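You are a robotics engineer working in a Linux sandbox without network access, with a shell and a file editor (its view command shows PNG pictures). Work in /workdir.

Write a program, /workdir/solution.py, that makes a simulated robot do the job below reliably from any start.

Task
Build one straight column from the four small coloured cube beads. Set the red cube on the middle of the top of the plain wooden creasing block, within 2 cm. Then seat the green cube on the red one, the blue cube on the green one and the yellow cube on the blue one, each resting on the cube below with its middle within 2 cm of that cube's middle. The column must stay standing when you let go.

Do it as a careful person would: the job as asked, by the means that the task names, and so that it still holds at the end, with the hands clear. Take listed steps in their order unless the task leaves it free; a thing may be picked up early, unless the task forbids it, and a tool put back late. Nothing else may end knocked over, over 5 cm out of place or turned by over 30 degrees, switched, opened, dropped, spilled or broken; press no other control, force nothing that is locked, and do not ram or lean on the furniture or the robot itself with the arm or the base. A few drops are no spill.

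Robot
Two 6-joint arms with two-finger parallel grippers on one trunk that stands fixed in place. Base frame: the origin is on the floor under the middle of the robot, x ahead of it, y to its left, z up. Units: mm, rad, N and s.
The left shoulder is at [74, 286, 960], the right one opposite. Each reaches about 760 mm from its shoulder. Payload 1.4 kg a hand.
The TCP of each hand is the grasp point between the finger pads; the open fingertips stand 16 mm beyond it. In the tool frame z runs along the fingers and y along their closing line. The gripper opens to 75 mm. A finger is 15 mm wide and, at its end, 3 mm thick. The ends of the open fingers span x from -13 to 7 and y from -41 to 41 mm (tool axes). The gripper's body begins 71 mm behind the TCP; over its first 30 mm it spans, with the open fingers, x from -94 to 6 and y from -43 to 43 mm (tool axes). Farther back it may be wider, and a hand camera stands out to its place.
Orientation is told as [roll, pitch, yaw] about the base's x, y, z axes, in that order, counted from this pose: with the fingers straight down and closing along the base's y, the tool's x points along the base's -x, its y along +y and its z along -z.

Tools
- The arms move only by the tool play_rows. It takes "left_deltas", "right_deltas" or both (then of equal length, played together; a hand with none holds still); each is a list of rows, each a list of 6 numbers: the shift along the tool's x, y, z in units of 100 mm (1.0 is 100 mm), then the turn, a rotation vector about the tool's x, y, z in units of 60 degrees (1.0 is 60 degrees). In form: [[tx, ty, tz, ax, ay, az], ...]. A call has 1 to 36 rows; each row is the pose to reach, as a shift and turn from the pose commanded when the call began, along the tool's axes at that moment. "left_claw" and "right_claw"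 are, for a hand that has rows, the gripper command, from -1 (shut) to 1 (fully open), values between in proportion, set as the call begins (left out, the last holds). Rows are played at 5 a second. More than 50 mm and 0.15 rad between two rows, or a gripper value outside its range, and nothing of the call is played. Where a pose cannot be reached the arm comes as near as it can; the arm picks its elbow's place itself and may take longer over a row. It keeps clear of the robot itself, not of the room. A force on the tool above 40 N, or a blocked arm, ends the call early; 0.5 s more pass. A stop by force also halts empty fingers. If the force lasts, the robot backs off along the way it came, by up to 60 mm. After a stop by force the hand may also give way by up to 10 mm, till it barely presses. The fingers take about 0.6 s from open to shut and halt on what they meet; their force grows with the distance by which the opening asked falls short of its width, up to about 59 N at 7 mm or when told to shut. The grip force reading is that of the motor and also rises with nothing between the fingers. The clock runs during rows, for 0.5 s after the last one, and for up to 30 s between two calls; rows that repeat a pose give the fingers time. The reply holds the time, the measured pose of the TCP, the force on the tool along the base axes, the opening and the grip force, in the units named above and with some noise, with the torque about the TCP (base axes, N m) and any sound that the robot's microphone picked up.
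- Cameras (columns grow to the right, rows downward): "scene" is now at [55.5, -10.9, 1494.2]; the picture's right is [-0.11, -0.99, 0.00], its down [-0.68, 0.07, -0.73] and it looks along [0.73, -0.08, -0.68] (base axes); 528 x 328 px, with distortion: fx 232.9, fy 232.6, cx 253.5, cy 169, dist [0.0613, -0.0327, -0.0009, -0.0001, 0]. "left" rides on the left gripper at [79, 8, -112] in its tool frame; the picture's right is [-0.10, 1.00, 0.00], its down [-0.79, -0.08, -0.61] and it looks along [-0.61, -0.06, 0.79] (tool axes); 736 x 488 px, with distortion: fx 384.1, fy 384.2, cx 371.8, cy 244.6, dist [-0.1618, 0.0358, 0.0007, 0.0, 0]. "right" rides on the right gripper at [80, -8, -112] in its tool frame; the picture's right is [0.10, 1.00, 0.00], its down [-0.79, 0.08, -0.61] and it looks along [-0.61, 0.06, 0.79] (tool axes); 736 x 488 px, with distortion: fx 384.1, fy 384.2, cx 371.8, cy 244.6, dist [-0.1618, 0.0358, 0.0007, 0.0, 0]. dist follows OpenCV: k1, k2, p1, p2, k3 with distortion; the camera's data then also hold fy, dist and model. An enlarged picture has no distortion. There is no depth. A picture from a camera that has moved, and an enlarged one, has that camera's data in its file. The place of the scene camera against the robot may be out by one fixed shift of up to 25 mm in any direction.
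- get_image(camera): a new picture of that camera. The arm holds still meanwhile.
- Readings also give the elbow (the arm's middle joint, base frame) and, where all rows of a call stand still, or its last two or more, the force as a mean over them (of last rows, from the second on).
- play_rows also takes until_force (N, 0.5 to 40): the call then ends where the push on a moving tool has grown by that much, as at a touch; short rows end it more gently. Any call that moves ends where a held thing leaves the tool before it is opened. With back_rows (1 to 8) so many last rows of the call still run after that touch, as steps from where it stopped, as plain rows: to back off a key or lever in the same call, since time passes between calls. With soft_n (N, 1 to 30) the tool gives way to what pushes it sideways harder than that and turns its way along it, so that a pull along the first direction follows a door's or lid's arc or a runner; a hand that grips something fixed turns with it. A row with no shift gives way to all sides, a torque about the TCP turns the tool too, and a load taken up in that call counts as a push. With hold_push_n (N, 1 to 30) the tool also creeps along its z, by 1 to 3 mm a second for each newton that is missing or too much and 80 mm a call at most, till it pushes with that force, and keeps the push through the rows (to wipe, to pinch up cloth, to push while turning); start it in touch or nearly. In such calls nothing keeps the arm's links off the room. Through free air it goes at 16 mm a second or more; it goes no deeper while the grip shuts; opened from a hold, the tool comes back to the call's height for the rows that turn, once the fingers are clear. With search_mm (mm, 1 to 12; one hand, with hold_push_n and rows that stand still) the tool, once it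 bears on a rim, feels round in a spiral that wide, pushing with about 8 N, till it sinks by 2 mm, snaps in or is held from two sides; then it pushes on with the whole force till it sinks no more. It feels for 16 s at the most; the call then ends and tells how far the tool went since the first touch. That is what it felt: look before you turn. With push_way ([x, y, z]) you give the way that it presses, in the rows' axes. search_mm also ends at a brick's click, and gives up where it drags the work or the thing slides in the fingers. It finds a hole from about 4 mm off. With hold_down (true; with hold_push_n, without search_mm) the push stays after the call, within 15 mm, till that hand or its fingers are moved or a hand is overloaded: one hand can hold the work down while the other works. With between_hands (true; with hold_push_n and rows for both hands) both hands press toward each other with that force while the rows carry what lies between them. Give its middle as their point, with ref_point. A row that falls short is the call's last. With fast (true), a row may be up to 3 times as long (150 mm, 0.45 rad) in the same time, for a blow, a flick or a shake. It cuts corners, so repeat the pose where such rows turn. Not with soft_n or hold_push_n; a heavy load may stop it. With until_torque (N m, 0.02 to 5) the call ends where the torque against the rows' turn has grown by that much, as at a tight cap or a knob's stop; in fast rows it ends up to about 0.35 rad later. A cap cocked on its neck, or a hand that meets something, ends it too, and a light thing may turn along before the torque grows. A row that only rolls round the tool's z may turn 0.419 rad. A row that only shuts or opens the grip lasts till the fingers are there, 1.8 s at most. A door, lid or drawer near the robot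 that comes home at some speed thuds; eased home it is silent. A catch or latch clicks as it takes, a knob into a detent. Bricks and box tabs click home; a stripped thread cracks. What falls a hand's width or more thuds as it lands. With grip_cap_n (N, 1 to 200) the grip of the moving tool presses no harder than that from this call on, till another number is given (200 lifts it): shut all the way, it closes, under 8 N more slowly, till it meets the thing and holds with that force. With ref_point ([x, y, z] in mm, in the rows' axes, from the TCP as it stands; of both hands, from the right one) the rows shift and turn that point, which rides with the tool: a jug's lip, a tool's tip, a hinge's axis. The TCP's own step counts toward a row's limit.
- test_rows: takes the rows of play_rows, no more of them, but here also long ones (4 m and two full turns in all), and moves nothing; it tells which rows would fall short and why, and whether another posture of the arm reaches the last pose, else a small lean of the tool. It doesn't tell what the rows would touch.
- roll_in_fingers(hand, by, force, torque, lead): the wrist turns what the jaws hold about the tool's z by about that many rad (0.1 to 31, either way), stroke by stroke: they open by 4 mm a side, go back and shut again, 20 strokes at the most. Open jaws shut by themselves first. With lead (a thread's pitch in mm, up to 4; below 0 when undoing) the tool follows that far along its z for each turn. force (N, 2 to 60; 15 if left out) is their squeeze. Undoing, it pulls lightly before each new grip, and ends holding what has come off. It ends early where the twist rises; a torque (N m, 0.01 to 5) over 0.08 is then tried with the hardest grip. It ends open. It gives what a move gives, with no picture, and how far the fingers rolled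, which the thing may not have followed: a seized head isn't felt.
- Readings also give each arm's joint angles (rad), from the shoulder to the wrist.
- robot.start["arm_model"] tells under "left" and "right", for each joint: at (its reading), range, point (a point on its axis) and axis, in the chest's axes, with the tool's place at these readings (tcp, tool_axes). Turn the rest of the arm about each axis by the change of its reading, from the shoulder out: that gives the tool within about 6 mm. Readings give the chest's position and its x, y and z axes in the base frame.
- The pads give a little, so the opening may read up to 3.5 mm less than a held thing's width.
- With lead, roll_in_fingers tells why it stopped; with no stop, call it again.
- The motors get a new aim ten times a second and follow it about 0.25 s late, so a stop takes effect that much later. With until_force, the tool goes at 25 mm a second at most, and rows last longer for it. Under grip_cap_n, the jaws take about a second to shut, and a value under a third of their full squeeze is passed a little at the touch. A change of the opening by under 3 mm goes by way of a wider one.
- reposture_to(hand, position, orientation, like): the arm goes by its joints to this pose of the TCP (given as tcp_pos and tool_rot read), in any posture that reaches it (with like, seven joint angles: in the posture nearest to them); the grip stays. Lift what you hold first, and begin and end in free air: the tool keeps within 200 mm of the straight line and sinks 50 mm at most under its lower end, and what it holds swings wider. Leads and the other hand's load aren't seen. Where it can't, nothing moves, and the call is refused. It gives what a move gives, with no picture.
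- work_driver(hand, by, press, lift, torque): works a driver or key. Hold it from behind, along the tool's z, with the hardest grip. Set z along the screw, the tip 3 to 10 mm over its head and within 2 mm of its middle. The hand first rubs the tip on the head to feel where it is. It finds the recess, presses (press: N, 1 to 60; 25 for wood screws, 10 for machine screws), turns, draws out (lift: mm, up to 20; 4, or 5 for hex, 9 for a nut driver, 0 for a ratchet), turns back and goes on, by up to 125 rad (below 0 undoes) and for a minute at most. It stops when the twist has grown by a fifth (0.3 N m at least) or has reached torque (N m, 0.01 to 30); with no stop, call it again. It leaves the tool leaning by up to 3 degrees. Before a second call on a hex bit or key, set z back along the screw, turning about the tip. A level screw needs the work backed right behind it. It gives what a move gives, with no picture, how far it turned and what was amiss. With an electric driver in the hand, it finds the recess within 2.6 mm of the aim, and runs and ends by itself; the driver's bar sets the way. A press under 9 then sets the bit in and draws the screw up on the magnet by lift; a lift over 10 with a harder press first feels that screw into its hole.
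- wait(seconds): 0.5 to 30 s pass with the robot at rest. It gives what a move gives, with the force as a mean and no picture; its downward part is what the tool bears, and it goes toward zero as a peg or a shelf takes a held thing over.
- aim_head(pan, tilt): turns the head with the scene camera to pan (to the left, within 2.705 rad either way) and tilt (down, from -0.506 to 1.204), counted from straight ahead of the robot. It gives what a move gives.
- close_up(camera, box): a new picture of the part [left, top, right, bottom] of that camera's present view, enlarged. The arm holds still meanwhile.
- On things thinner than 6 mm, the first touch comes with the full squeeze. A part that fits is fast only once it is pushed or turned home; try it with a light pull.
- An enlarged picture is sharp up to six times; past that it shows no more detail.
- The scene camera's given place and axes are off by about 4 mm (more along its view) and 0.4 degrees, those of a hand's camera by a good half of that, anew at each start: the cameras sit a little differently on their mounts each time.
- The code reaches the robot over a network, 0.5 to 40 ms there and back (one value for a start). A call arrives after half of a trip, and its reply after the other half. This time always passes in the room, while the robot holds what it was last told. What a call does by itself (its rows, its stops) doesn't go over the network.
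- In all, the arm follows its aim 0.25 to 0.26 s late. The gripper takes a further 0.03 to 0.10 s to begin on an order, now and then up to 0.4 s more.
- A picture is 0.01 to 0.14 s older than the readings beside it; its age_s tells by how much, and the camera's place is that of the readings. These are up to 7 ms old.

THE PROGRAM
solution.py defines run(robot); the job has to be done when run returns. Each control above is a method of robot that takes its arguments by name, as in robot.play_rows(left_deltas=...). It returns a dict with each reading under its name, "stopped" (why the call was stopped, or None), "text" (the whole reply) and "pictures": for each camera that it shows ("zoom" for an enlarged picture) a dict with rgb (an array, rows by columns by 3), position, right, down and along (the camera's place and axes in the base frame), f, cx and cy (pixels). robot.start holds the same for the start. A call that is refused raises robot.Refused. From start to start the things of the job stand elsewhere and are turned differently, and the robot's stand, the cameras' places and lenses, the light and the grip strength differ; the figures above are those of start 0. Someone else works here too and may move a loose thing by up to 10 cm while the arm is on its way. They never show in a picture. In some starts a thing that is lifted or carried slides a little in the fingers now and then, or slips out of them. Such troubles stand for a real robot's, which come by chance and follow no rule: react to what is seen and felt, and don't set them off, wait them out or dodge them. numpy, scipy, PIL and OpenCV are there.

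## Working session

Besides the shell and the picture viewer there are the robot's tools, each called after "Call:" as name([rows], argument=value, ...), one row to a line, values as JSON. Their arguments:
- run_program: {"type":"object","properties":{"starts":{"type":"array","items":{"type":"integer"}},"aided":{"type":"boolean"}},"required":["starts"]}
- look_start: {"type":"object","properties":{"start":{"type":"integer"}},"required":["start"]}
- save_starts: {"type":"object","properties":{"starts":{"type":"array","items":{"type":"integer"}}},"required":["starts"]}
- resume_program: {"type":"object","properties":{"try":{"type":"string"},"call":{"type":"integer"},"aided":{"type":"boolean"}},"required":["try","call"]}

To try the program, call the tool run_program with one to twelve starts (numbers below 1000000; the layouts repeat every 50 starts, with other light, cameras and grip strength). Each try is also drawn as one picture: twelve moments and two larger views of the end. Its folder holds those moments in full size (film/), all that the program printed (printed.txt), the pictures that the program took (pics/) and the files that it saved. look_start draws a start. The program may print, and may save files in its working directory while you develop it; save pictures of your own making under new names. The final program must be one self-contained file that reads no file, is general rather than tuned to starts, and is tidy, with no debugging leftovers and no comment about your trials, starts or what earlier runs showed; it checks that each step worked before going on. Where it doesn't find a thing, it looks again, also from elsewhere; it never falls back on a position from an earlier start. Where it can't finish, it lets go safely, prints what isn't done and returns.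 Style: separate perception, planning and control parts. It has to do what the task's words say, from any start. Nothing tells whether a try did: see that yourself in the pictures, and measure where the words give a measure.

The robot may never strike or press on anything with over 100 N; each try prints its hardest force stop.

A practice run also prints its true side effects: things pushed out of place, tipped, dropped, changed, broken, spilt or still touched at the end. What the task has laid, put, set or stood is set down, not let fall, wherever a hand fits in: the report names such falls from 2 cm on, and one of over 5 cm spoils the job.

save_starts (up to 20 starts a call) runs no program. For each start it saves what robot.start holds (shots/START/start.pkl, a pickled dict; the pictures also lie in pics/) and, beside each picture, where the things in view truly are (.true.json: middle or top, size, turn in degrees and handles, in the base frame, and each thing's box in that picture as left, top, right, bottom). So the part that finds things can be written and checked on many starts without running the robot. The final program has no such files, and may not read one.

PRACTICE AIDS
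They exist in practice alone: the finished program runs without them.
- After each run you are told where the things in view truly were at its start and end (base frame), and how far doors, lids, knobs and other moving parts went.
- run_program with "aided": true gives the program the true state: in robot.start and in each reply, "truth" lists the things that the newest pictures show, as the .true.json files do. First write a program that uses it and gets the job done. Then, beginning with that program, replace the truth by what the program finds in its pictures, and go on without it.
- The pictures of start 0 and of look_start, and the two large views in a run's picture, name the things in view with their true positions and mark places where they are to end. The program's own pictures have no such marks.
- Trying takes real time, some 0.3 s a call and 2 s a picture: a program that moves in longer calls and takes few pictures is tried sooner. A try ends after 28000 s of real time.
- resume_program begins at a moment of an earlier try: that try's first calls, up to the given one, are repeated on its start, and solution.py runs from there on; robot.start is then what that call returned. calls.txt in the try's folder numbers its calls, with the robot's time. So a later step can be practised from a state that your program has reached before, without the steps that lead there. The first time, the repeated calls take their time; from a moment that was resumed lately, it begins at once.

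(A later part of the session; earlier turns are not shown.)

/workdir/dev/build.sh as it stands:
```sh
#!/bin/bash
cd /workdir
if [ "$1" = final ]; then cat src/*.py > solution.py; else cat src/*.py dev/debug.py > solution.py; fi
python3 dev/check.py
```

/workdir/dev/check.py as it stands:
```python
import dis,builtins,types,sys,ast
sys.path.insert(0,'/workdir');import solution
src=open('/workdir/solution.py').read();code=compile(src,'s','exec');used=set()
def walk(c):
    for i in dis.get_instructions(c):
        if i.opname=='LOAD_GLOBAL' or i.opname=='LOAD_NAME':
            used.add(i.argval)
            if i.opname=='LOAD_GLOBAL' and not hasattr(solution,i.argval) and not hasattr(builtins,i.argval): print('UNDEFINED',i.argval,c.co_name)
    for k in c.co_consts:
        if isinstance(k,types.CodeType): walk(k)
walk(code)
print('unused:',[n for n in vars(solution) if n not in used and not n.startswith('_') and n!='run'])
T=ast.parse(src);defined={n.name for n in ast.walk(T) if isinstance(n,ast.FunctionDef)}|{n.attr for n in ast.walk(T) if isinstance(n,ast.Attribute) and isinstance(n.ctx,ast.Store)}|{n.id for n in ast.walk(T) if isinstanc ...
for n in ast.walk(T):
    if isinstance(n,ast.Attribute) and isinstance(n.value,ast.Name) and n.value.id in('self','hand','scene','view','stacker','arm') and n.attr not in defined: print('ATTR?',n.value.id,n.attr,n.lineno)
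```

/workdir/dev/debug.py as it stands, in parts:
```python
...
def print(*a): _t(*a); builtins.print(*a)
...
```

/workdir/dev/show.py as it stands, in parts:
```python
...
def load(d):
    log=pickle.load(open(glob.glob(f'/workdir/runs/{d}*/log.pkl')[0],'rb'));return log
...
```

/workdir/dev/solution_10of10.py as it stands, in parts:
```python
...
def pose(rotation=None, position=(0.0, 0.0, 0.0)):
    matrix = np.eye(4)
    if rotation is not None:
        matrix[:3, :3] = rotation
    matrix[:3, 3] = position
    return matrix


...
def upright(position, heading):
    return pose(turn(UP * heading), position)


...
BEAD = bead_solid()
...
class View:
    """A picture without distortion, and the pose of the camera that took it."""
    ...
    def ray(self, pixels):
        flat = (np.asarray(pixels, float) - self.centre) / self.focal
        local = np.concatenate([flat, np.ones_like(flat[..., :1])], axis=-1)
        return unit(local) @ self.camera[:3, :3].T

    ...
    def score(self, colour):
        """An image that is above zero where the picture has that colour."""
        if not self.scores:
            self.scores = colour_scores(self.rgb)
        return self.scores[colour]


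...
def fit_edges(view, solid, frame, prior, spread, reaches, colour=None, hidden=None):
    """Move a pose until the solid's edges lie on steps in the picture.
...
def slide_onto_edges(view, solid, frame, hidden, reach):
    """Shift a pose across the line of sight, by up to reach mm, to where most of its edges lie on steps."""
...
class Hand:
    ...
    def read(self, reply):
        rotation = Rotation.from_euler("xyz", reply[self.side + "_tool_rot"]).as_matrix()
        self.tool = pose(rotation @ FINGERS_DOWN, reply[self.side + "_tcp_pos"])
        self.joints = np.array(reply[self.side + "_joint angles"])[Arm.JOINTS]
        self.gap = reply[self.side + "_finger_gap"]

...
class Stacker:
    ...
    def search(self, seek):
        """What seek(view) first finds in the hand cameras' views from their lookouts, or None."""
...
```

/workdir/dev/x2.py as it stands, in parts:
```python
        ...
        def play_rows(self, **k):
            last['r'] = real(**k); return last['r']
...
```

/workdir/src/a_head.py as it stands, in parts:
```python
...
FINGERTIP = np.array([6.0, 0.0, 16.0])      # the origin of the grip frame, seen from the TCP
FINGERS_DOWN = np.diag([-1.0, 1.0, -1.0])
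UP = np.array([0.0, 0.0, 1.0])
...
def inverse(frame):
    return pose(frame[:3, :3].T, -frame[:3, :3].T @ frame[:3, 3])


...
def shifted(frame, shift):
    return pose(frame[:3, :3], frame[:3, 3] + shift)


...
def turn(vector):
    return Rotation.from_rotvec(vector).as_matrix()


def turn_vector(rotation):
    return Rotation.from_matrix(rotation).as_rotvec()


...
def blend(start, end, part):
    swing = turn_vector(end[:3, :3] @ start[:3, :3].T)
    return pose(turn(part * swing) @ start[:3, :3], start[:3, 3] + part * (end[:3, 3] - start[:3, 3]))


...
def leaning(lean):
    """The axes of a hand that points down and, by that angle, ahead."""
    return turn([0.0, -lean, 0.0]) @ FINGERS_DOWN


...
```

```bash
cd /workdir/dev && cat lib.py && cat > x9.py <<'E'
from lib import *
import json
def pic(n):
    p=json.load(open(f'/workdir/runs/036_start47/pics/{n}_zoom.json')); p['rgb']=cv2.imread(f'/workdir/runs/036_start47/pics/{n}_zoom.png')[...,::-1].copy(); return View(p)
def blob(v,c):
    m=(v.score(c)>0).astype(np.uint8); n,l,st,ce=cv2.connectedComponentsWithStats(m); k=1+st[1:,4].argmax(); return ce[k],st[k]
for n,c in [(192,'blue'),(193,'green'),(196,'blue'),(197,'green'),(199,'blue'),(200,'green'),(202,'blue'),(203,'green'),(208,'blue'),(209,'green'),(212,'blue'),(213,'green'),(215,'blue'),(216,'green'),(218,'blue'),(219,'green')]:
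    v=pic(n); ce,st=blob(v,c); h=np.arctan2(*v.camera[:2,2][::-1])
    out=[]
    for d in np.arange(135,165,3.):
        g=upright(v.eye+d*v.ray(ce),h)
        s=slide_onto_edges(v,BEAD,g,None,2.0)
        f=fit_edges(v,BEAD,s,s,[2.5]*3+[0.06]*3,[7,5,3,2.5,2.5])
        out.append((round(float(np.linalg.norm(f.pose[:3,3]-v.eye)),1),round(f.support,2),f.pose[:3,3].round(1),np.degrees(f.pose[:2,2]).round(1)))
    out.sort(key=lambda o:-o[1])
    print(n,c,out[0],[o[:2] for o in sorted(out,key=lambda o:o[0])])
E
python3 x9.py
```

```text
import glob,pickle,sys,time
exec(''.join(open(f).read() for f in sorted(glob.glob('/workdir/src/*.py'))))
np.set_printoptions(linewidth=200,suppress=True,precision=2)
def draw(view,items,crop=None,size=None,gain=1.0):
    k=2;im=cv2.resize(np.clip(view.rgb*gain,0,255).astype(np.uint8),None,fx=k,fy=k,interpolation=cv2.INTER_CUBIC)
    for solid,T in items:
        e,o=solid.edges_seen_from(carry(inverse(T),view.eye),False)
        for a,b in (view.project(carry(T,e))+.5)*k-.5:
            cv2.line(im,tuple((a*16).astype(int)),tuple((b*16).astype(int)),(0,255,255),1,cv2.LINE_AA,4)
    if crop:
        c=np.mean([view.project(carry(T,s.points.mean(0))) for s,T in items],0)*k
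        im=cv2.getRectSubPix(im,(crop*k,crop*k),(float(c[0]),float(c[1])))
    if size: im=cv2.resize(im,size,interpolation=cv2.INTER_AREA)
    return im
def sheet(ims,n,name='/workdir/dev/v.png'):
    ims=list(ims)
    while len(ims)%n: ims.append(np.zeros_like(ims[0]))
    cv2.imwrite(name,np.vstack([np.hstack(ims[i:i+n]) for i in range(0,len(ims),n)])[:,:,::-1])
def heading_of(frame): return np.arctan2(frame[1, 0], frame[0, 0])
192 blue (150.8, 0.87, array([ 357.3, -111.5,  808.6]), array([-1.7, -1. ])) [(135.3, 0.45), (139.7, 0.56), (140.2, 0.56), (145.6, 0.55), (150.8, 0.87), (150.8, 0.87), (150.9, 0.87), (151.9, 0.78), (153.7, 0.7), (161.3, 0.57)]
193 green (153.6, 0.94, array([ 356.1, -109.6,  790.6]), array([-1.9, -1.1])) [(138.1, 0.53), (140.3, 0.6), (144.0, 0.67), (144.2, 0.66), (144.4, 0.66), (153.6, 0.94), (153.7, 0.94), (153.7, 0.94), (153.8, 0.94), (156.5, 0.71)]
196 blue (150.7, 0.88, array([ 355.3, -110.2,  805.1]), array([-1.7, -1.1])) [(139.2, 0.58), (139.7, 0.62), (140.0, 0.6), (140.1, 0.57), (150.7, 0.88), (150.8, 0.88), (150.8, 0.88), (151.8, 0.79), (153.0, 0.68), (160.9, 0.58)]
197 green (154.1, 0.95, array([ 355.9, -109. ,  790.8]), array([-1.9, -1.1])) [(137.3, 0.54), (138.8, 0.51), (143.0, 0.63), (143.4, 0.65), (146.1, 0.65), (153.4, 0.89), (153.5, 0.89), (153.5, 0.89), (154.1, 0.95), (163.9, 0.55)]
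199 blue (150.8, 0.88, array([ 354.5, -110. ,  803.1]), array([-1.6, -0.9])) [(136.7, 0.64), (137.2, 0.62), (140.7, 0.63), (144.5, 0.62), (150.8, 0.88), (150.8, 0.88), (151.0, 0.78), (151.1, 0.78), (151.8, 0.78), (154.8, 0.56)]
200 green (155.4, 0.8, array([ 356.8, -108.9,  790. ]), array([2.6, 0.8])) [(134.2, 0.46), (138.9, 0.54), (140.9, 0.53), (143.9, 0.52), (147.8, 0.7), (155.0, 0.79), (155.1, 0.77), (155.4, 0.8), (156.4, 0.79), (156.7, 0.79)]
202 blue (150.7, 0.88, array([ 360. , -103.2,  818.3]), array([-2.8, -2.1])) [(138.9, 0.59), (139.1, 0.57), (140.2, 0.57), (141.9, 0.51), (150.7, 0.88), (151.7, 0.8), (152.9, 0.69), (153.0, 0.72), (153.2, 0.72), (157.9, 0.59)]
203 green (150.4, 0.96, array([ 356.4, -109.3,  791.2]), array([-1.9, -1.1])) [(135.2, 0.52), (138.1, 0.61), (141.8, 0.62), (141.9, 0.66), (150.4, 0.96), (150.4, 0.96), (150.5, 0.96), (150.5, 0.96), (160.4, 0.51), (160.5, 0.48)]
208 blue (150.7, 0.84, array([ 358.2, -110.2,  808.7]), array([-2.2, -1.3])) [(136.2, 0.46), (140.0, 0.58), (140.1, 0.53), (150.7, 0.84), (150.8, 0.84), (150.8, 0.84), (151.8, 0.75), (152.4, 0.72), (153.6, 0.66), (153.7, 0.67)]
209 green (152.1, 0.96, array([ 356.4, -110.6,  790.6]), array([-1.9, -1.1])) [(136.5, 0.54), (139.2, 0.6), (142.7, 0.66), (142.8, 0.66), (152.1, 0.96), (152.1, 0.96), (152.1, 0.96), (152.2, 0.96), (152.2, 0.96), (164.1, 0.61)]
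212 blue (150.8, 0.86, array([ 357.4, -110.5,  805.5]), array([-2.3, -1.3])) [(138.5, 0.57), (139.3, 0.6), (139.4, 0.6), (140.7, 0.55), (150.8, 0.86), (150.9, 0.85), (151.7, 0.76), (152.4, 0.73), (153.0, 0.67), (153.4, 0.66)]
213 green (152.0, 0.95, array([ 356.1, -110.4,  790.6]), array([-1.9, -1.2])) [(134.1, 0.56), (138.8, 0.58), (142.6, 0.64), (143.0, 0.63), (152.0, 0.95), (152.1, 0.95), (152.1, 0.95), (152.1, 0.95), (157.7, 0.58), (163.1, 0.58)]
215 blue (150.8, 0.87, array([ 357. , -110.5,  803.7]), array([-2.2, -1.4])) [(135.3, 0.47), (139.2, 0.63), (139.8, 0.61), (143.1, 0.62), (150.8, 0.87), (150.8, 0.86), (151.6, 0.78), (151.7, 0.78), (153.1, 0.67), (158.6, 0.58)]
216 green (153.5, 0.84, array([ 357.3, -109.7,  789.9]), array([ 0.9, -0. ])) [(136.4, 0.44), (138.9, 0.62), (142.9, 0.61), (143.1, 0.62), (152.8, 0.78), (153.1, 0.82), (153.1, 0.79), (153.2, 0.79), (153.5, 0.84), (162.3, 0.58)]
218 blue (150.7, 0.87, array([ 355.9, -109.9,  803.3]), array([-2.3, -1.4])) [(136.0, 0.46), (139.6, 0.48), (144.4, 0.69), (144.5, 0.71), (150.7, 0.87), (150.8, 0.86), (151.6, 0.77), (151.7, 0.77), (153.0, 0.67), (161.0, 0.57)]
219 green (152.9, 0.84, array([ 355.8, -109.1,  790.5]), array([ 0.2, -0.6])) [(136.6, 0.46), (137.3, 0.56), (142.8, 0.61), (144.0, 0.62), (152.8, 0.82), (152.9, 0.84), (153.0, 0.84), (153.0, 0.83), (153.1, 0.83), (160.0, 0.57)]
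```

```bash
cd /workdir && rm -f dev/v.png && python3 - <<'E'
import glob,os,cv2,numpy as np
fs=sorted(glob.glob('runs/036_start47/pics/*.png'),key=lambda f:int(os.path.basename(f).split('_')[0]))
names=[os.path.basename(f)[:-4] for f in fs]
sc=[i for i,n in enumerate(names) if n.endswith('scene')]
k=sc[-1]
sel=[names.index('223_zoom'),names.index('224_zoom')]+list(range(k-18,k))
print([names[i] for i in sel])
tiles=[]
for i in sel:
    im=cv2.resize(cv2.imread(fs[i]),(360,239)); cv2.putText(im,names[i],(5,20),0,0.6,(255,255,255),2); tiles.append(im)
cv2.imwrite('dev/v.png',np.vstack([np.hstack(tiles[i:i+4]) for i in range(0,20,4)]))
E
for n in 218 219 223 224; do cat runs/036_start47/pics/${n}_zoom.json; echo; done
```

```text
['223_zoom', '224_zoom', '273_zoom', '274_zoom', '276_zoom', '277_zoom', '279_zoom', '280_zoom', '282_zoom', '283_zoom', '286_zoom', '287_zoom', '289_zoom', '290_zoom', '292_zoom', '293_zoom', '295_zoom', '296_zoom', '300_zoom', '301_zoom']
{"position": [217.4, -166.9, 820.0], "right": [-0.3971, 0.9148, -0.0728], "down": [-0.021, 0.0702, 0.9973], "along": [0.9176, 0.3976, -0.0086], "f": 2119.0, "cx": 394.9, "cy": 473.1, "age_s": 0.091}
{"position": [217.4, -167.0, 819.9], "right": [-0.3971, 0.9148, -0.0728], "down": [-0.0209, 0.0702, 0.9973], "along": [0.9176, 0.3976, -0.0087], "f": 2246.0, "cx": 384.5, "cy": 677.0, "age_s": 0.086}
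{"position": [227.0, -187.2, 850.7], "right": [-0.5106, 0.8566, -0.0746], "down": [-0.0273, 0.0707, 0.9971], "along": [0.8594, 0.5112, -0.0127], "f": 2173.0, "cx": 310.6, "cy": 916.9, "age_s": 0.095}
{"position": [227.0, -187.2, 850.7], "right": [-0.5105, 0.8566, -0.0746], "down": [-0.0273, 0.0707, 0.9971], "along": [0.8594, 0.5111, -0.0126], "f": 2111.8, "cx": 288.4, "cy": 1063.2, "age_s": 0.11}
```

View /workdir/dev/v.png

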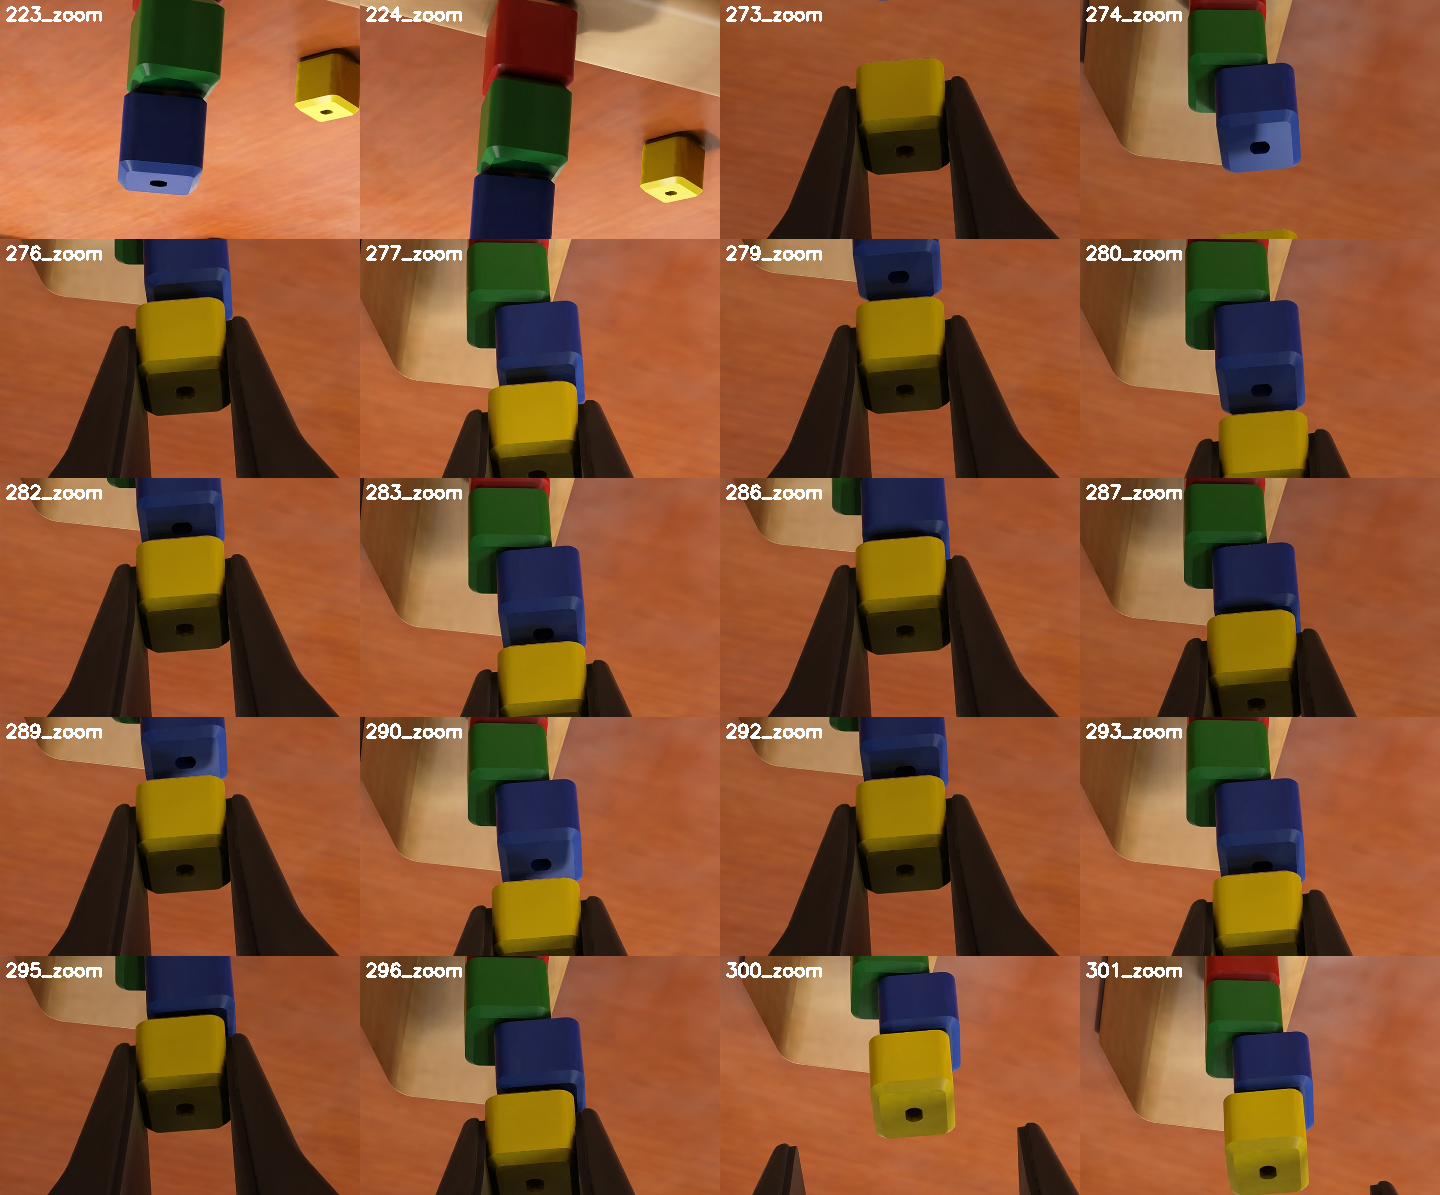

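```bash
cd /workdir && python3 - <<'E'
import glob,re,numpy as np
rows=[]
for f in sorted(glob.glob('runs/0[23]*/trace.txt')):
    L=open(f).read().split('\n')
    for i,l in enumerate(L):
        if re.match(r'  (left|right) n2 ',l) and i+1<len(L) and re.match(r'  (left|right) n[47] ',L[i+1]) and (L[i-1].startswith('  > error') or L[i-1].startswith('take')):
            mv=np.array(re.search(r'moved \[(.*?)\]',l).group(1).split(),float)
            ang=float(re.search(r'ang (\S+)',l).group(1))
            j=i-1
            while not re.match(r'  (left|right) n',L[j]): j-=1
            pa=float(re.search(r'ang (\S+)',L[j]).group(1))
            rows.append((np.linalg.norm(mv[:2]),ang,pa,f.split('/')[1],i,'take' if L[i-1].startswith('take') else 'put'))
print(len(rows))
for r in sorted(rows,reverse=True)[:12]: print(r)
print('by angle')
for r in sorted(rows,key=lambda r:-r[2])[:12]: print(r)
E
dev/build.sh
```

```text
462
(np.float64(2.7313000567495327), 0.004, 0.015, '027_start64', 739, 'put')
(np.float64(2.5), 0.006, 0.005, '030_start122', 311, 'put')
(np.float64(2.4186773244895647), 0.003, 0.008, '026_start64', 179, 'take')
(np.float64(2.3706539182259396), 0.004, 0.011, '030_start122', 231, 'put')
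(np.float64(2.247220505424423), 0.006, 0.017, '031_start58', 124, 'take')
(np.float64(2.2135943621178655), 0.004, 0.02, '033_start85', 278, 'take')
(np.float64(2.1633307652783933), 0.008, 0.008, '029_start64', 223, 'put')
(np.float64(2.12602916254693), 0.004, 0.012, '030_start122', 364, 'take')
(np.float64(2.1023796041628637), 0.005, 0.01, '035_start134', 394, 'put')
(np.float64(1.96468827043885), 0.006, 0.011, '035_start129', 60, 'put')
(np.float64(1.9235384061671343), 0.006, 0.018, '029_start64', 405, 'put')
(np.float64(1.9235384061671343), 0.005, 0.009, '029_start64', 94, 'put')
by angle
(np.float64(1.3453624047073711), 0.009, 0.028, '026_start83', 292, 'take')
(np.float64(0.7280109889280517), 0.003, 0.024, '034_start109', 243, 'take')
(np.float64(1.7029386365926402), 0.005, 0.021, '030_start122', 45, 'take')
(np.float64(0.28284271247461906), 0.003, 0.02, '026_start54', 189, 'put')
(np.float64(1.2), 0.003, 0.02, '032_start72', 114, 'take')
(np.float64(0.6403124237432849), 0.003, 0.02, '033_start74', 295, 'put')
(np.float64(2.2135943621178655), 0.004, 0.02, '033_start85', 278, 'take')
(np.float64(1.6643316977093237), 0.004, 0.019, '026_start72', 347, 'take')
(np.float64(0.8246211251235323), 0.003, 0.019, '026_start88', 311, 'take')
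(np.float64(1.3601470508735445), 0.004, 0.019, '029_start64', 361, 'put')
(np.float64(0.7211102550927979), 0.002, 0.019, '031_start58', 236, 'put')
(np.float64(1.3892443989449805), 0.004, 0.019, '032_start63', 174, 'take')
unused: ['time']
```

Call:
run_program(starts=[47], aided=true)

```text
start 47: the program ran to its end; ended at 311 s after 290 calls; force stops 0; side effects: none; picture: runs/037_start47/film.png
truly, at the start (base frame, mm): bead middle [281.0, -44.0, 746.0], turned 91.0 degrees; creasing block middle [346.0, -118.0, 752.0], turned -78.0 degrees; bead middle [511.0, 21.0, 746.0], turned -8.0 degrees; bead middle [363.0, -185.0, 746.0], turned -102.0 degrees; bead middle [414.0, -37.0, 746.0], turned -17.0 degrees; rubber stamp middle [400.0, 120.0, 777.0], turned -82.0 degrees; ink pad middle [604.0, 90.0, 746.0], turned -90.0 degrees; sticker tin lid middle [695.0, -272.0, 868.0], turned -80.0 degrees; sticker tin middle [695.0, -272.0, 800.0], turned -80.0 degrees; glue stick cap middle [715.0, -190.0, 822.0], turned -80.0 degrees; top desk pedestal drawer middle [428.0, 0.0, 522.0], slid to 0.0 (shut 0.0, open 325.0); paste tub middle [670.0, -30.0, 755.0], turned -90.0 degrees; glue stick middle [715.0, -190.0, 785.0], turned -80.0 degrees; black pen middle [618.0, 254.0, 745.0], turned -158.0 degrees; ink pad lid middle [679.0, 90.0, 743.0], turned to 178.0 degrees (shut 0.0, open 178.0); paste tub lid middle [692.0, -115.0, 743.0], turned -90.0 degrees
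truly, at the end (base frame, mm): bead middle [350.0, -117.0, 770.0], turned 109.0 degrees; creasing block middle [346.0, -118.0, 752.0], turned -78.0 degrees; bead middle [350.0, -116.0, 782.0], turned -62.0 degrees; bead middle [351.0, -117.0, 794.0], turned -149.0 degrees; bead middle [348.0, -117.0, 806.0], turned -58.0 degrees; folded note middle [371.0, 580.0, 744.0]; colored pencil middle [629.0, 423.0, 827.0], turned -91.0 degrees; colored pencil middle [629.0, 431.0, 826.0], turned -90.0 degrees; pencil middle [629.0, 439.0, 827.0], turned -89.0 degrees; pencil pot middle [611.0, 431.0, 788.0], turned -90.0 degrees; rubber stamp middle [400.0, 120.0, 777.0], turned -82.0 degrees; tape spool middle [633.0, 339.0, 784.0], turned -20.0 degrees; tape roll middle [629.0, 340.0, 783.0], turned -20.0 degrees; eraser middle [613.0, 387.0, 749.0], turned -34.0 degrees; pen cap middle [596.0, 309.0, 745.0], turned -158.0 degrees; sticker tin lid middle [695.0, -272.0, 868.0], turned -80.0 degrees
truly, parts that move: top desk pedestal drawer slides from 0 (shut) to 325 (open) mm: 0 at the start, 0 to 0 on the way, 0 at the end; ink pad lid turns from 0 (shut) to 178 (open) degrees: 178 at the start, 178 to 178 on the way, 178 at the end; middle desk pedestal drawer slides from 0 (shut) to 325 (open) mm: 0 at the start, 0 to 0 on the way, 0 at the end
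The column of four beads stands on the block.
```

```bash
cd /workdir && awk '/plan blue/{p=1} /SURVEY/{if(p&&n++>=0)exit} p' runs/037_start47/trace.txt | grep -v "fit#" | cut -c1-210 | tail -45; python3 - <<'E'
import glob,os,json,numpy as np
fs=sorted(glob.glob('/workdir/runs/036_start47/pics/*_zoom.json'),key=lambda f:int(os.path.basename(f).split('_')[0]))
for f in fs:
    n=int(os.path.basename(f).split('_')[0])
    if 176<n<226:
        p=json.load(open(f)); a=p['along']; print(n,p['position'],round(np.degrees(np.arctan2(a[1],a[0])),1),round(np.degrees(np.arcsin(a[2])),1))
E
```

```text
  right n3 at [ 367.6 -176.4  747.5] moved [ 0.2  1.  -4.9] lag [ 3.2 -0.8  2.5] ang 0.011 lean 45 gap 30.3 F [ 0. -0.  3.] hw [ 3 11  6  5] ld [-3 11  6 -5] sp 275 
  > error [ 0.2 -0.4  3.4] rot [-0.1  0.1  0.5]
  right n3 at [ 367.2 -177.   745.5] moved [-0.2  0.2 -1.5] lag [ 3.1 -1.1  2.6] ang 0.011 lean 45 gap 30.3 F [0. 1. 1.] hw [ 3 11  7  5] ld [-3 11  7 -5] sp 276 
  > error [-0.1  0.2  1.4] rot [0.  0.1 0.4]
  right n3 at [ 366.6 -177.1  744.6] moved [-0.3  0.7 -0.4] lag [ 2.2 -1.3  2.9] ang 0.011 lean 45 gap 30.3 F [1. 0. 1.] hw [ 3 13  7  5] ld [-3 13  5 -5] sp 275 
  > error [-0.2  0.7  0.5] rot [0.1 0.1 0.4]
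take
  right n2 at [ 366.  -177.3  744.3] moved [-0.5  0.2  0.3] lag [-0.5  0.2  0.3] ang 0.001 lean 45 gap 30.3 F [-2. -0.  1.] hw [ 4 13  7  5] ld [-4  4  1  2] sp 275 
  right n7 at [ 366.  -177.2  744.3] moved [-0.   0.1  0. ] lag [-0.5  0.3  0.3] ang 0.000 lean 45 gap 11.6 F [-0.  0.  1.] hw [ 4 13  7  5] ld [-4  4  1  2] sp 275 
  right n4 at [ 363.  -177.6  770.3] moved [-3.  -0.3 26. ] lag [-3.5 -0.  -4. ] ang 0.013 lean 44 gap 11.6 F [-1.  0. -2.] hw [ 4 15  3  5] ld [ -4 -15  -3   5] sp 271 
taken 11.6
  right n5 at [ 364.  -177.5  824.3] moved [ 1.3  0.8 54.5] lag [-2.5  0.1 -4.2] ang 0.012 lean 44 gap 11.6 F [ 2.  0. -3.] hw [ 4 15  3  5] ld [ -3 -15  -3   5] sp 255 
  right n16 at [ 322.7 -126.3  827. ] moved [-41.4  51.2   2.7] lag [ 1.3 -4.2 -1.5] ang 0.071 lean 45 gap 11.6 F [-1. -3. -2.] hw [ 5 11  6  5] ld [  5 -11   6  -5] sp 340 
  right n3 at [ 322.8 -126.3  827. ] moved [0.1 0.  0. ] lag [ 1.4 -4.2 -1.5] ang 0.071 lean 45 gap 11.6 F [-1. -3. -1.] hw [ 5 11  6  5] ld [  3 -11   6  -5] sp 340 
  right n9 at [ 357.  -107.6  833.3] moved [34.6 18.7  6.9] lag [-0.8 -2.6 -1.2] ang 0.062 lean 46 gap 11.6 F [-2. -1.  1.] hw [9 6 3 5] ld [-9  6 -3 -5] sp 313 
  > error [-0.1  2.4 33.6] rot [-0.   0.7 -0.8]
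  right n6 at [ 360.9 -107.2  817.1] moved [  4.4   0.6 -15.6] lag [3.2 1.  3.3] ang 0.063 lean 47 gap 11.6 F [1. 2. 1.] hw [9 6 8 5] ld [-9  6  8 -5] sp 325 
  > error [ 3.7  0.6 17.6] rot [-0.1 -0.6 -0.2]
  right n4 at [ 357.2 -109.6  806.7] moved [-3.2 -2.  -9.9] lag [2.2 0.5 3. ] ang 0.063 lean 47 gap 11.6 F [-0.  2.  2.] hw [10  6  8  5] ld [-10   6   8  -5] sp 329 
  > error [-0.7  0.1  7.3] rot [-0.3  0.2 -0. ]
  right n3 at [ 357.4 -109.9  801.6] moved [ 0.7 -0.  -4.3] lag [ 1.6 -0.   2.2] ang 0.065 lean 47 gap 11.6 F [-2.  1.  2.] hw [10  6  8  5] ld [-9  6  8 -5] sp 330 
  > error [-0.9 -0.4  2.4] rot [-0.4  0.2 -0. ]
  right n3 at [ 357.6 -110.7  799.7] moved [ 0.6 -0.3 -1.4] lag [ 1.  -1.6  1.8] ang 0.065 lean 47 gap 11.6 F [-0.  1.  2.] hw [10  6  8  5] ld [-10   6   6  -5] sp 329 
  > error [-1.2 -1.3  0.6] rot [-0.4  0.4 -0. ]
  right n5 at [ 359.6 -109.1  806.5] moved [2.7 1.9 7.4] lag [-1.1 -3.  -4. ] ang 0.066 lean 46 gap 11.6 F [-0.  0. -3.] hw [10 10  3  2] ld [-10 -10  -3   2] sp 324 
  > error [ 1.5 -1.   7. ] rot [-0.4  0.6 -0. ]
  right n5 at [ 355.1 -104.8  800.7] moved [-4.1  4.4 -5.4] lag [ 2.8 -1.3  2.1] ang 0.071 lean 46 gap 11.6 F [ 0. -1.  2.] hw [4 6 3 2] ld [ 4  6  3 -2] sp 328 
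  > error [-0.6  3.5  1.4] rot [-0.1  0.4  0.9]
  right n4 at [ 353.8 -105.7  805.1] moved [-0.7 -0.7  5.2] lag [-1.1 -4.2 -4.4] ang 0.073 lean 46 gap 11.6 F [ 2. -0. -4.] hw [4 7 4 2] ld [ 4 -7 -4  2] sp 325 
  > error [-1.7  3.5  5.5] rot [-0.3  0.9  0.6]
  right n3 at [ 357.4 -107.5  807.2] moved [ 4.2 -1.7  2.6] lag [-1.3 -2.4 -3.7] ang 0.060 lean 46 gap 11.6 F [-1.  0. -3.] hw [5 7 4 2] ld [-5 -7 -4  2] sp 324 
  > error [0.2 2.  7.8] rot [-0.1  0.8  0.4]
  right n5 at [ 358.4 -108.7  803.8] moved [ 1.3 -0.8 -3.1] lag [2.6 0.9 3.9] ang 0.064 lean 46 gap 11.6 F [-1. -0.  2.] hw [5 8 8 8] ld [-5  8  8 -8] sp 328 
  > error [1.3 0.5 4.6] rot [-0.3  0.8  0.4]
  right n3 at [ 357.9 -110.7  800. ] moved [-0.1 -1.8 -3.2] lag [ 2.9 -0.1  3.1] ang 0.062 lean 46 gap 11.6 F [0. 1. 2.] hw [5 8 8 8] ld [-5  8  8 -8] sp 330 
  > error [-0.2 -1.1  1. ] rot [-0.2  1.1  0.5]
  right n3 at [ 358.  -109.9  799.1] moved [ 0.4  0.8 -0.6] lag [ 3.3 -0.4  2.9] ang 0.065 lean 46 gap 11.6 F [-1. -1.  2.] hw [5 8 8 8] ld [-3  8  7 -8] sp 329 
  > error [-0.  -1.1  0. ] rot [-0.1  0.3  0.1]
  right n2 at [ 358.8 -110.3  799. ] moved [ 1.4 -0.4  0.4] lag [ 1.4 -0.4  0.4] ang 0.059 lean 46 gap 11.6 F [1. 1. 0.] hw [5 8 8 8] ld [-5  1  3 -8] sp 330 
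  right n4 at [ 359.  -110.3  799.1] moved [ 0.2 -0.   0.2] lag [ 1.5 -0.4  0.6] ang 0.065 lean 46 gap 29.5 F [-1.  2. -0.] hw [5 8 8 8] ld [-5  1  8 -8] sp 330 
  right n4 at [ 356.4 -113.2  829.3] moved [-2.6 -2.9 30.2] lag [-1.1 -3.3 -4.8] ang 0.064 lean 45 gap 29.5 F [-0.  1. -2.] hw [ 5 16  3  2] ld [ -4 -16  -3   2] sp 317 
seated blue [ 0.9 -1.   0.2]
  right n6 at [ 357.4 -112.8  915.6] moved [ 1.6  0.6 86.6] lag [-0.1 -2.9 -4.4] ang 0.066 lean 45 gap 29.5 F [-1. -0. -3.] hw [ 5 11  6  5] ld [ -2 -11  -6   5] sp 267 
  right n15 at [ 362.2 -399.6  984.6] moved [   4.8 -286.9   68.9] lag [22.2  0.4 -0.4] ang 0.064 lean 26 gap 29.5 F [-5.  2. -3.] hw [ 5 11  6  5] ld [-5 11 -6  5] sp 139 
call 209 t 232.3
180 [190.0, -206.0, 853.3] 30.1 -3.1
181 [189.9, -206.0, 853.3] 30.1 -3.1
182 [189.9, -206.0, 853.3] 30.1 -3.1
186 [213.7, -162.2, 857.0] 23.2 -1.7
187 [213.8, -162.2, 857.0] 23.2 -1.7
189 [220.6, -163.7, 836.0] 22.8 -0.7
190 [220.6, -163.7, 836.0] 22.8 -0.7
192 [217.8, -165.7, 827.1] 22.3 -1.2
193 [217.8, -165.7, 827.1] 22.3 -1.2
196 [215.9, -164.4, 823.6] 22.3 -1.2
197 [215.9, -164.4, 823.6] 22.3 -1.2
199 [215.2, -164.5, 822.0] 22.4 -1.3
200 [215.2, -164.5, 822.0] 22.4 -1.3
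202 [220.6, -158.6, 832.9] 22.7 0.3
203 [220.6, -158.6, 832.9] 22.7 0.3
205 [218.9, -166.7, 836.2] 22.9 -1.1
206 [218.9, -166.7, 836.2] 22.9 -1.1
208 [219.5, -166.8, 825.5] 23.2 -0.5
209 [219.5, -166.8, 825.5] 23.2 -0.5
212 [218.7, -167.2, 822.3] 23.3 -0.5
213 [218.7, -167.2, 822.3] 23.3 -0.5
215 [218.3, -167.2, 820.4] 23.3 -0.5
216 [218.3, -167.2, 820.4] 23.3 -0.5
218 [217.4, -166.9, 820.0] 23.4 -0.5
219 [217.4, -167.0, 819.9] 23.4 -0.5
223 [227.0, -187.2, 850.7] 30.7 -0.7
224 [227.0, -187.2, 850.7] 30.7 -0.7
```

```bash
cd /workdir && grep -rl "short" runs/*/printed.txt | head; grep -rh -i "short" runs/0[01]*/printed.txt | cut -c1-300 | sort | uniq -c | sort -rn | head -20; grep -n "^call" runs/037_start47/trace.txt; sed -n 150,175p runs/037_start47/calls.txt; python3 - <<'E'
import glob,re,numpy as np
for f in sorted(glob.glob('/workdir/runs/0[23]*/trace.txt')):
    L=[l for l in open(f).read().split('\n') if re.match(r'  (left|right) n',l)]
    a=np.array([float(re.search(r'ang (\S+)',l).group(1)) for l in L])
    if len(a) and a.max()>0.028: print(f.split('/')[-2],a.max(),(a>0.028).sum(), L[int((a>0.028).argmax())][:150])
E
```

```text
runs/009_start39/printed.txt
runs/014_start0/printed.txt
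runs/014_start22/printed.txt
runs/016_start22/printed.txt
runs/018_start80/printed.txt
runs/019_start80/printed.txt
     22 Setback: the right arm fell short of its goal.
     11 Looking again, as the right arm fell short of its goal.
      1 {'stopped': 'None', 'text': "right hand would fall short: row 4, 5, 6 (row 4: the arm would meet the robot's body; short by 10.0 mm and 0.0 rad; no clear posture reaches the last pose from here; it does with the tool turned by [-0.192, 0.157, -0.087] rad about the base axes)", 'right hand would fall
      1 right hand would fall short: row 11, 12, 13, 14, 15 (row 11: the arm is stretched; short by 4.0 mm and 0.0 rad; no clear posture reaches the last pose from here; it does with the tool turned by [0.052, -0.524, 0.0] rad about the base axes)
      1 Looking again, as the right arm was stopped: it fell short.
4:call 4 t 9.6
73:call 66 t 80.7
141:call 127 t 152.3
237:call 209 t 232.3
325:call 285 t 310.9
150 177.6 s close_up
151 179.2 s play_rows
152 179.2 s close_up
153 180.7 s play_rows
154 183.8 s play_rows
155 185.1 s play_rows
156 185.2 s close_up
157 185.6 s close_up
158 186.1 s test_rows
159 187.7 s play_rows
160 191.0 s play_rows
161 192.2 s play_rows
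162 192.2 s close_up
163 192.6 s close_up
164 194.3 s close_up
165 195.1 s test_rows
166 197.5 s play_rows
167 197.5 s close_up
168 197.9 s close_up
169 200.1 s play_rows
170 200.1 s close_up
171 200.5 s close_up
172 202.3 s play_rows
173 202.3 s close_up
174 202.6 s close_up
175 204.0 s play_rowsTraceback (most recent call last):
  File "<stdin>", line 4, in <module>
AttributeError: 'NoneType' object has no attribute 'group'
```

```bash
cd /workdir && cat src/a_head.py > solution.py && cat >> solution.py <<'E'

np.set_printoptions(linewidth=200, suppress=True, precision=3)
def tool(r): return pose(Rotation.from_euler("xyz", r["right_tool_rot"]).as_matrix() @ FINGERS_DOWN, r["right_tcp_pos"])
def rows(cmd, path):
    st=[inverse(cmd)@g for g in path]
    return [np.r_[s[:3,3]/100, turn_vector(s[:3,:3])*3/np.pi].tolist() for s in st]
def show(n,r,cmd):
    t=tool(r); print(n, 'lag',(t-cmd)[:3,3], 'rot', turn_vector(t[:3,:3]@cmd[:3,:3].T), 'joints', r['right_joint angles'], r['stopped']); print('   ', r['text'].replace('\n',' | ')[:600])
def run(robot):
    print(list(robot.start))
    cmd=shifted(tool(robot.start),[2.5,0,4.2])
    goal=pose(turn(UP*np.radians(30))@leaning(np.radians(46)),[321.4,-122,828.5])@inverse(pose(None,FINGERTIP))
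    path=[blend(cmd,goal,p) for p in 0.5-0.5*np.cos(np.pi*np.arange(1,16)/15)]+[goal]
    print(robot.test_rows(right_deltas=rows(cmd,path))['text'])
    r=robot.play_rows(right_deltas=rows(cmd,path)); cmd=goal; show('move',r,cmd); print(list(r))
    r=robot.play_rows(right_deltas=rows(cmd,[cmd]*2)); show('still',r,cmd)
    goal=shifted(cmd,[40,20,0]); r=robot.play_rows(right_deltas=rows(cmd,[blend(cmd,goal,p) for p in (.3,.7,1,1)])); cmd=goal; show('on',r,cmd)
    goal=shifted(cmd,[-70,-40,0]); path=[blend(cmd,goal,p) for p in (.1,.3,.5,.7,.9,1,1)]
    print(robot.test_rows(right_deltas=rows(cmd,path))['text'])
    r=robot.play_rows(right_deltas=rows(cmd,path)); cmd=goal; show('back',r,cmd)
    goal=shifted(cmd,[70,40,0]); r=robot.play_rows(right_deltas=rows(cmd,[blend(cmd,goal,p) for p in (.1,.3,.5,.7,.9,1,1)])); cmd=goal; show('on',r,cmd)
E
python3 - <<'E'
import glob,re,numpy as np
for f in sorted(glob.glob('/workdir/runs/0[23]*/trace.txt')):
    L=[l for l in open(f).read().split('\n') if re.match(r'  (left|right) n.* ang ',l)]
    a=np.array([float(re.search(r'ang (\S+)',l).group(1)) for l in L])
    if len(a) and a.max()>0.028: print(f.split('/')[-2],a.max(),(a>0.028).sum(), L[int((a>0.028).argmax())][:150])
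E
```

```text
025_start76 0.036 5   right n10 at [470.4  67.7 904.4] moved [ 0.9 -0.4 72. ] lag [ -0.2  -2.9 -15.6] ang 0.029 lean 35 gap 30.6 F [ 1.  1. -3.] hw [ 3 22  3  2] ld [  3 
026_start64 0.503 3   right n18 at [674.8 -79.7 809.8] moved [-13.2 -14.7   2.6] lag [123.8 147.2  -5.8] ang 0.503 lean 48 gap 0.0 F [ 2.  1. -0.] hw [ 5 11  6  5] ld [ -
026_start83 0.031 2   left n13 at [607.4 -13.8 900.6] moved [-35.2  17.4 149. ] lag [  0.4   1.7 -19.4] ang 0.031 lean 49 gap 29.9 F [ 1.  0. -2.] hw [ 5 11  6  5] ld [ -
027_start64 0.029 1   right n6 at [432.6  77.3 762.8] moved [  0.8   2.2 -14.3] lag [ 5.5  2.5 11.9] ang 0.029 lean 54 gap 29.9 F [-0. -0.  2.] hw [ 5 11  6  5] ld [ 5 11
028_start64 0.055 7   right n11 at [493.8 110.2 742.7] moved [  7.6 -16.   -0.9] lag [-2.5 18.3  7.5] ang 0.055 lean 53 gap 30.1 F [0. 5. 0.] hw [10 11  8  9] ld [-10 -11
028_start83 0.038 1   right n12 at [ 566.  -379.2  753.3] moved [ -7.7 -25.3  -2.6] lag [7.7 8.4 2.8] ang 0.038 lean 57 gap 30.7 F [ 4.  1. -2.] hw [ 6 15  8  5] ld [-6 -
030_start122 0.232 4   right n17 at [525.6  -5.7 856.3] moved [-142.9   26.2    6.2] lag [ 85.2 -15.7  -5.8] ang 0.232 lean 49 gap 0.2 F [3. 1. 1.] hw [ 5 11  6  5] ld [  
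031_start58 0.029 1   left n4 at [595.  169.6 743.9] moved [-7.5  2.  -7.4] lag [ -4.9   2.4 -12.7] ang 0.029 lean 30 gap 30.5 F [ 3. -1. -2.] hw [ 3 18  4  3] ld [  3 -1
033_start78 0.029 1   left n12 at [460.7  49.2 906.9] moved [ -2.2   1.3 120.9] lag [ -1.    2.1 -13.1] ang 0.029 lean 13 gap 29.3 F [ 3. -1. -1.] hw [ 5 11  6  5] ld [  
033_start85 0.033 1   left n7 at [463.7  48.1 904.4] moved [ 2.1 -0.1 97.6] lag [ -2.5   1.3 -15.6] ang 0.033 lean 16 gap 30.3 F [ 1.  0. -2.] hw [ 5 11  6  5] ld [  1 -1
037_start47 0.073 19   right n16 at [ 322.7 -126.3  827. ] moved [-41.4  51.2   2.7] lag [ 1.3 -4.2 -1.5] ang 0.071 lean 45 gap 11.6 F [-1. -3. -2.] hw [ 5 11  6  5] ld [ 
```

Call:
resume_program(try="037_start47", call=159, aided=true)

```text
start 47: the program ran to its end; ended at 197 s after 7 calls; force stops 0; side effects: bead blue is still touched; picture: runs/038_start47/film.png
truly, at the start (base frame, mm): bead middle [281.0, -44.0, 746.0], turned 91.0 degrees; creasing block middle [346.0, -118.0, 752.0], turned -78.0 degrees; bead middle [511.0, 21.0, 746.0], turned -8.0 degrees; bead middle [363.0, -185.0, 746.0], turned -102.0 degrees; bead middle [414.0, -37.0, 746.0], turned -17.0 degrees; rubber stamp middle [400.0, 120.0, 777.0], turned -82.0 degrees; ink pad middle [604.0, 90.0, 746.0], turned -90.0 degrees; sticker tin lid middle [695.0, -272.0, 868.0], turned -80.0 degrees; sticker tin middle [695.0, -272.0, 800.0], turned -80.0 degrees; glue stick cap middle [715.0, -190.0, 822.0], turned -80.0 degrees; top desk pedestal drawer middle [428.0, 0.0, 522.0], slid to 0.0 (shut 0.0, open 325.0); paste tub middle [670.0, -30.0, 755.0], turned -90.0 degrees; glue stick middle [715.0, -190.0, 785.0], turned -80.0 degrees; black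 pen middle [618.0, 254.0, 745.0], turned -158.0 degrees; ink pad lid middle [679.0, 90.0, 743.0], turned to 178.0 degrees (shut 0.0, open 178.0); paste tub lid middle [692.0, -115.0, 743.0], turned -90.0 degrees
truly, at the end (base frame, mm): bead middle [350.0, -118.0, 770.0], turned 109.0 degrees; creasing block middle [346.0, -118.0, 752.0], turned -78.0 degrees; bead middle [350.0, -115.0, 782.0], turned -63.0 degrees; bead middle [377.0, -100.0, 826.0], turned -150.0 degrees; bead middle [414.0, -37.0, 746.0], turned -17.0 degrees; rubber stamp middle [400.0, 120.0, 777.0], turned -82.0 degrees; ink pad middle [604.0, 90.0, 746.0], turned -90.0 degrees; paste tub middle [670.0, -30.0, 755.0], turned -90.0 degrees; folded note middle [371.0, 580.0, 744.0]; paste tub lid middle [692.0, -115.0, 743.0], turned -90.0 degrees; top desk pedestal drawer middle [428.0, 0.0, 522.0], slid to 0.0 (shut 0.0, open 325.0); colored pencil middle [629.0, 423.0, 827.0], turned -91.0 degrees; colored pencil middle [629.0, 431.0, 826.0], turned -90.0 degrees; pencil middle [629.0, 439.0, 827.0], turned -89.0 degrees; glue stick cap middle [715.0, -190.0, 822.0], turned -80.0 degrees; pencil pot middle [611.0, 431.0, 788.0], turned -90.0 degrees
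truly, parts that move: top desk pedestal drawer slides from 0 (shut) to 325 (open) mm: 0 at the start, 0 to 0 on the way, 0 at the end; ink pad lid turns from 0 (shut) to 178 (open) degrees: 178 at the start, 178 to 178 on the way, 178 at the end; middle desk pedestal drawer slides from 0 (shut) to 325 (open) mm: 0 at the start, 0 to 0 on the way, 0 at the end
31, -0.23, -0.59] | right_ft_torque: [0.02, 0.01, 0.04] | right_finger_gap: 11.3 | ri
on lag [-1.942 -0.329 -0.531] rot [ 0.002 -0.014 -0.007] joints [0.611, 0.052, 0.0, 2.573, -0.298, 1.642, 0.061] None
    time_s: 193.3 | left_tcp_pos: [334.4, 402.5, 1002.6] | left_tool_rot: [0.005, -0.445, -0.752] | left_contact_force: [-1.1, -1.3, -0.8] | left_ft_torque: [0.03, 0.03, 0.03] | left_finger_gap: 30.2 | left_grip_force: 0.0 | left_joint angles: [-0.459, -0.017, 0.0, 1.747, 1.241, 1.159, -1.175] | left_elbow: [75.3, 308.9, 1226.0] | right_tcp_pos: [353.1, -106.0, 843.4] | right_tool_rot: [-0.007, -0.816, 0.522] | right_contact_force: [-2.2, -1.1, -0.3] | right_ft_torque: [-0.02, -0.05, -0.07] | right_finger_gap: 11.3 | right_grip_force: 19.4 | right_joint angles: [0.611, 0.052, 0.0, 2.573, -0.298, 1
right hand would fall short: row 5, 6, 7 (row 5: the arm would meet the robot's body; short by 12.0 mm and 0.0 rad; no clear posture reaches the last pose from here; it does with the tool turned by [-0.209, 0.105, -0.14] rad about the base axes)
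back lag [19.558 10.371 -0.431] rot [ 0.003 -0.015 -0.002] joints [0.627, -0.178, 0.0, 2.782, -0.276, 1.651, 0.068] None
    time_s: 194.8 | left_tcp_pos: [334.4, 402.4, 1002.6] | left_tool_rot: [0.005, -0.445, -0.752] | left_contact_force: [-1.0, -1.0, -0.9] | left_ft_torque: [0.02, 0.0, 0.05] | left_finger_gap: 30.2 | left_grip_force: 0.0 | left_joint angles: [-0.457, -0.017, 0.0, 1.747, 1.241, 1.159, -1.175] | left_elbow: [75.3, 308.9, 1226.0] | right_tcp_pos: [304.6, -135.3, 843.5] | right_tool_rot: [-0.007, -0.817, 0.527] | right_contact_force: [3.9, -0.4, 0.8] | right_ft_torque: [-0.06, 0.06, 0.11] | right_finger_gap: 11.3 | right_grip_force: 20.1 | right_joint angles: [0.627, -0.178, 0.0, 2.782, -0.276, 1.651
on lag [17.158  9.071  1.169] rot [ 0.005 -0.019 -0.009] joints [0.6, 0.12, 0.0, 2.492, -0.29, 1.635, 0.054] None
    time_s: 196.8 | left_tcp_pos: [334.4, 402.5, 1002.6] | left_tool_rot: [0.005, -0.445, -0.752] | left_contact_force: [-0.8, -1.2, -1.3] | left_ft_torque: [0.06, 0.02, 0.07] | left_finger_gap: 30.2 | left_grip_force: 0.1 | left_joint angles: [-0.459, -0.017, 0.0, 1.747, 1.241, 1.159, -1.175] | left_elbow: [75.3, 308.9, 1226.0] | right_tcp_pos: [372.2, -96.6, 845.1] | right_tool_rot: [-0.007, -0.822, 0.52] | right_contact_force: [-3.7, -0.7, 1.7] | right_ft_torque: [0.04, -0.02, -0.08] | right_finger_gap: 11.3 | right_grip_force: 20.5 | right_joint angles: [0.6, 0.12, 0.0, 2.492, -0.29, 1.635, 0.
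```

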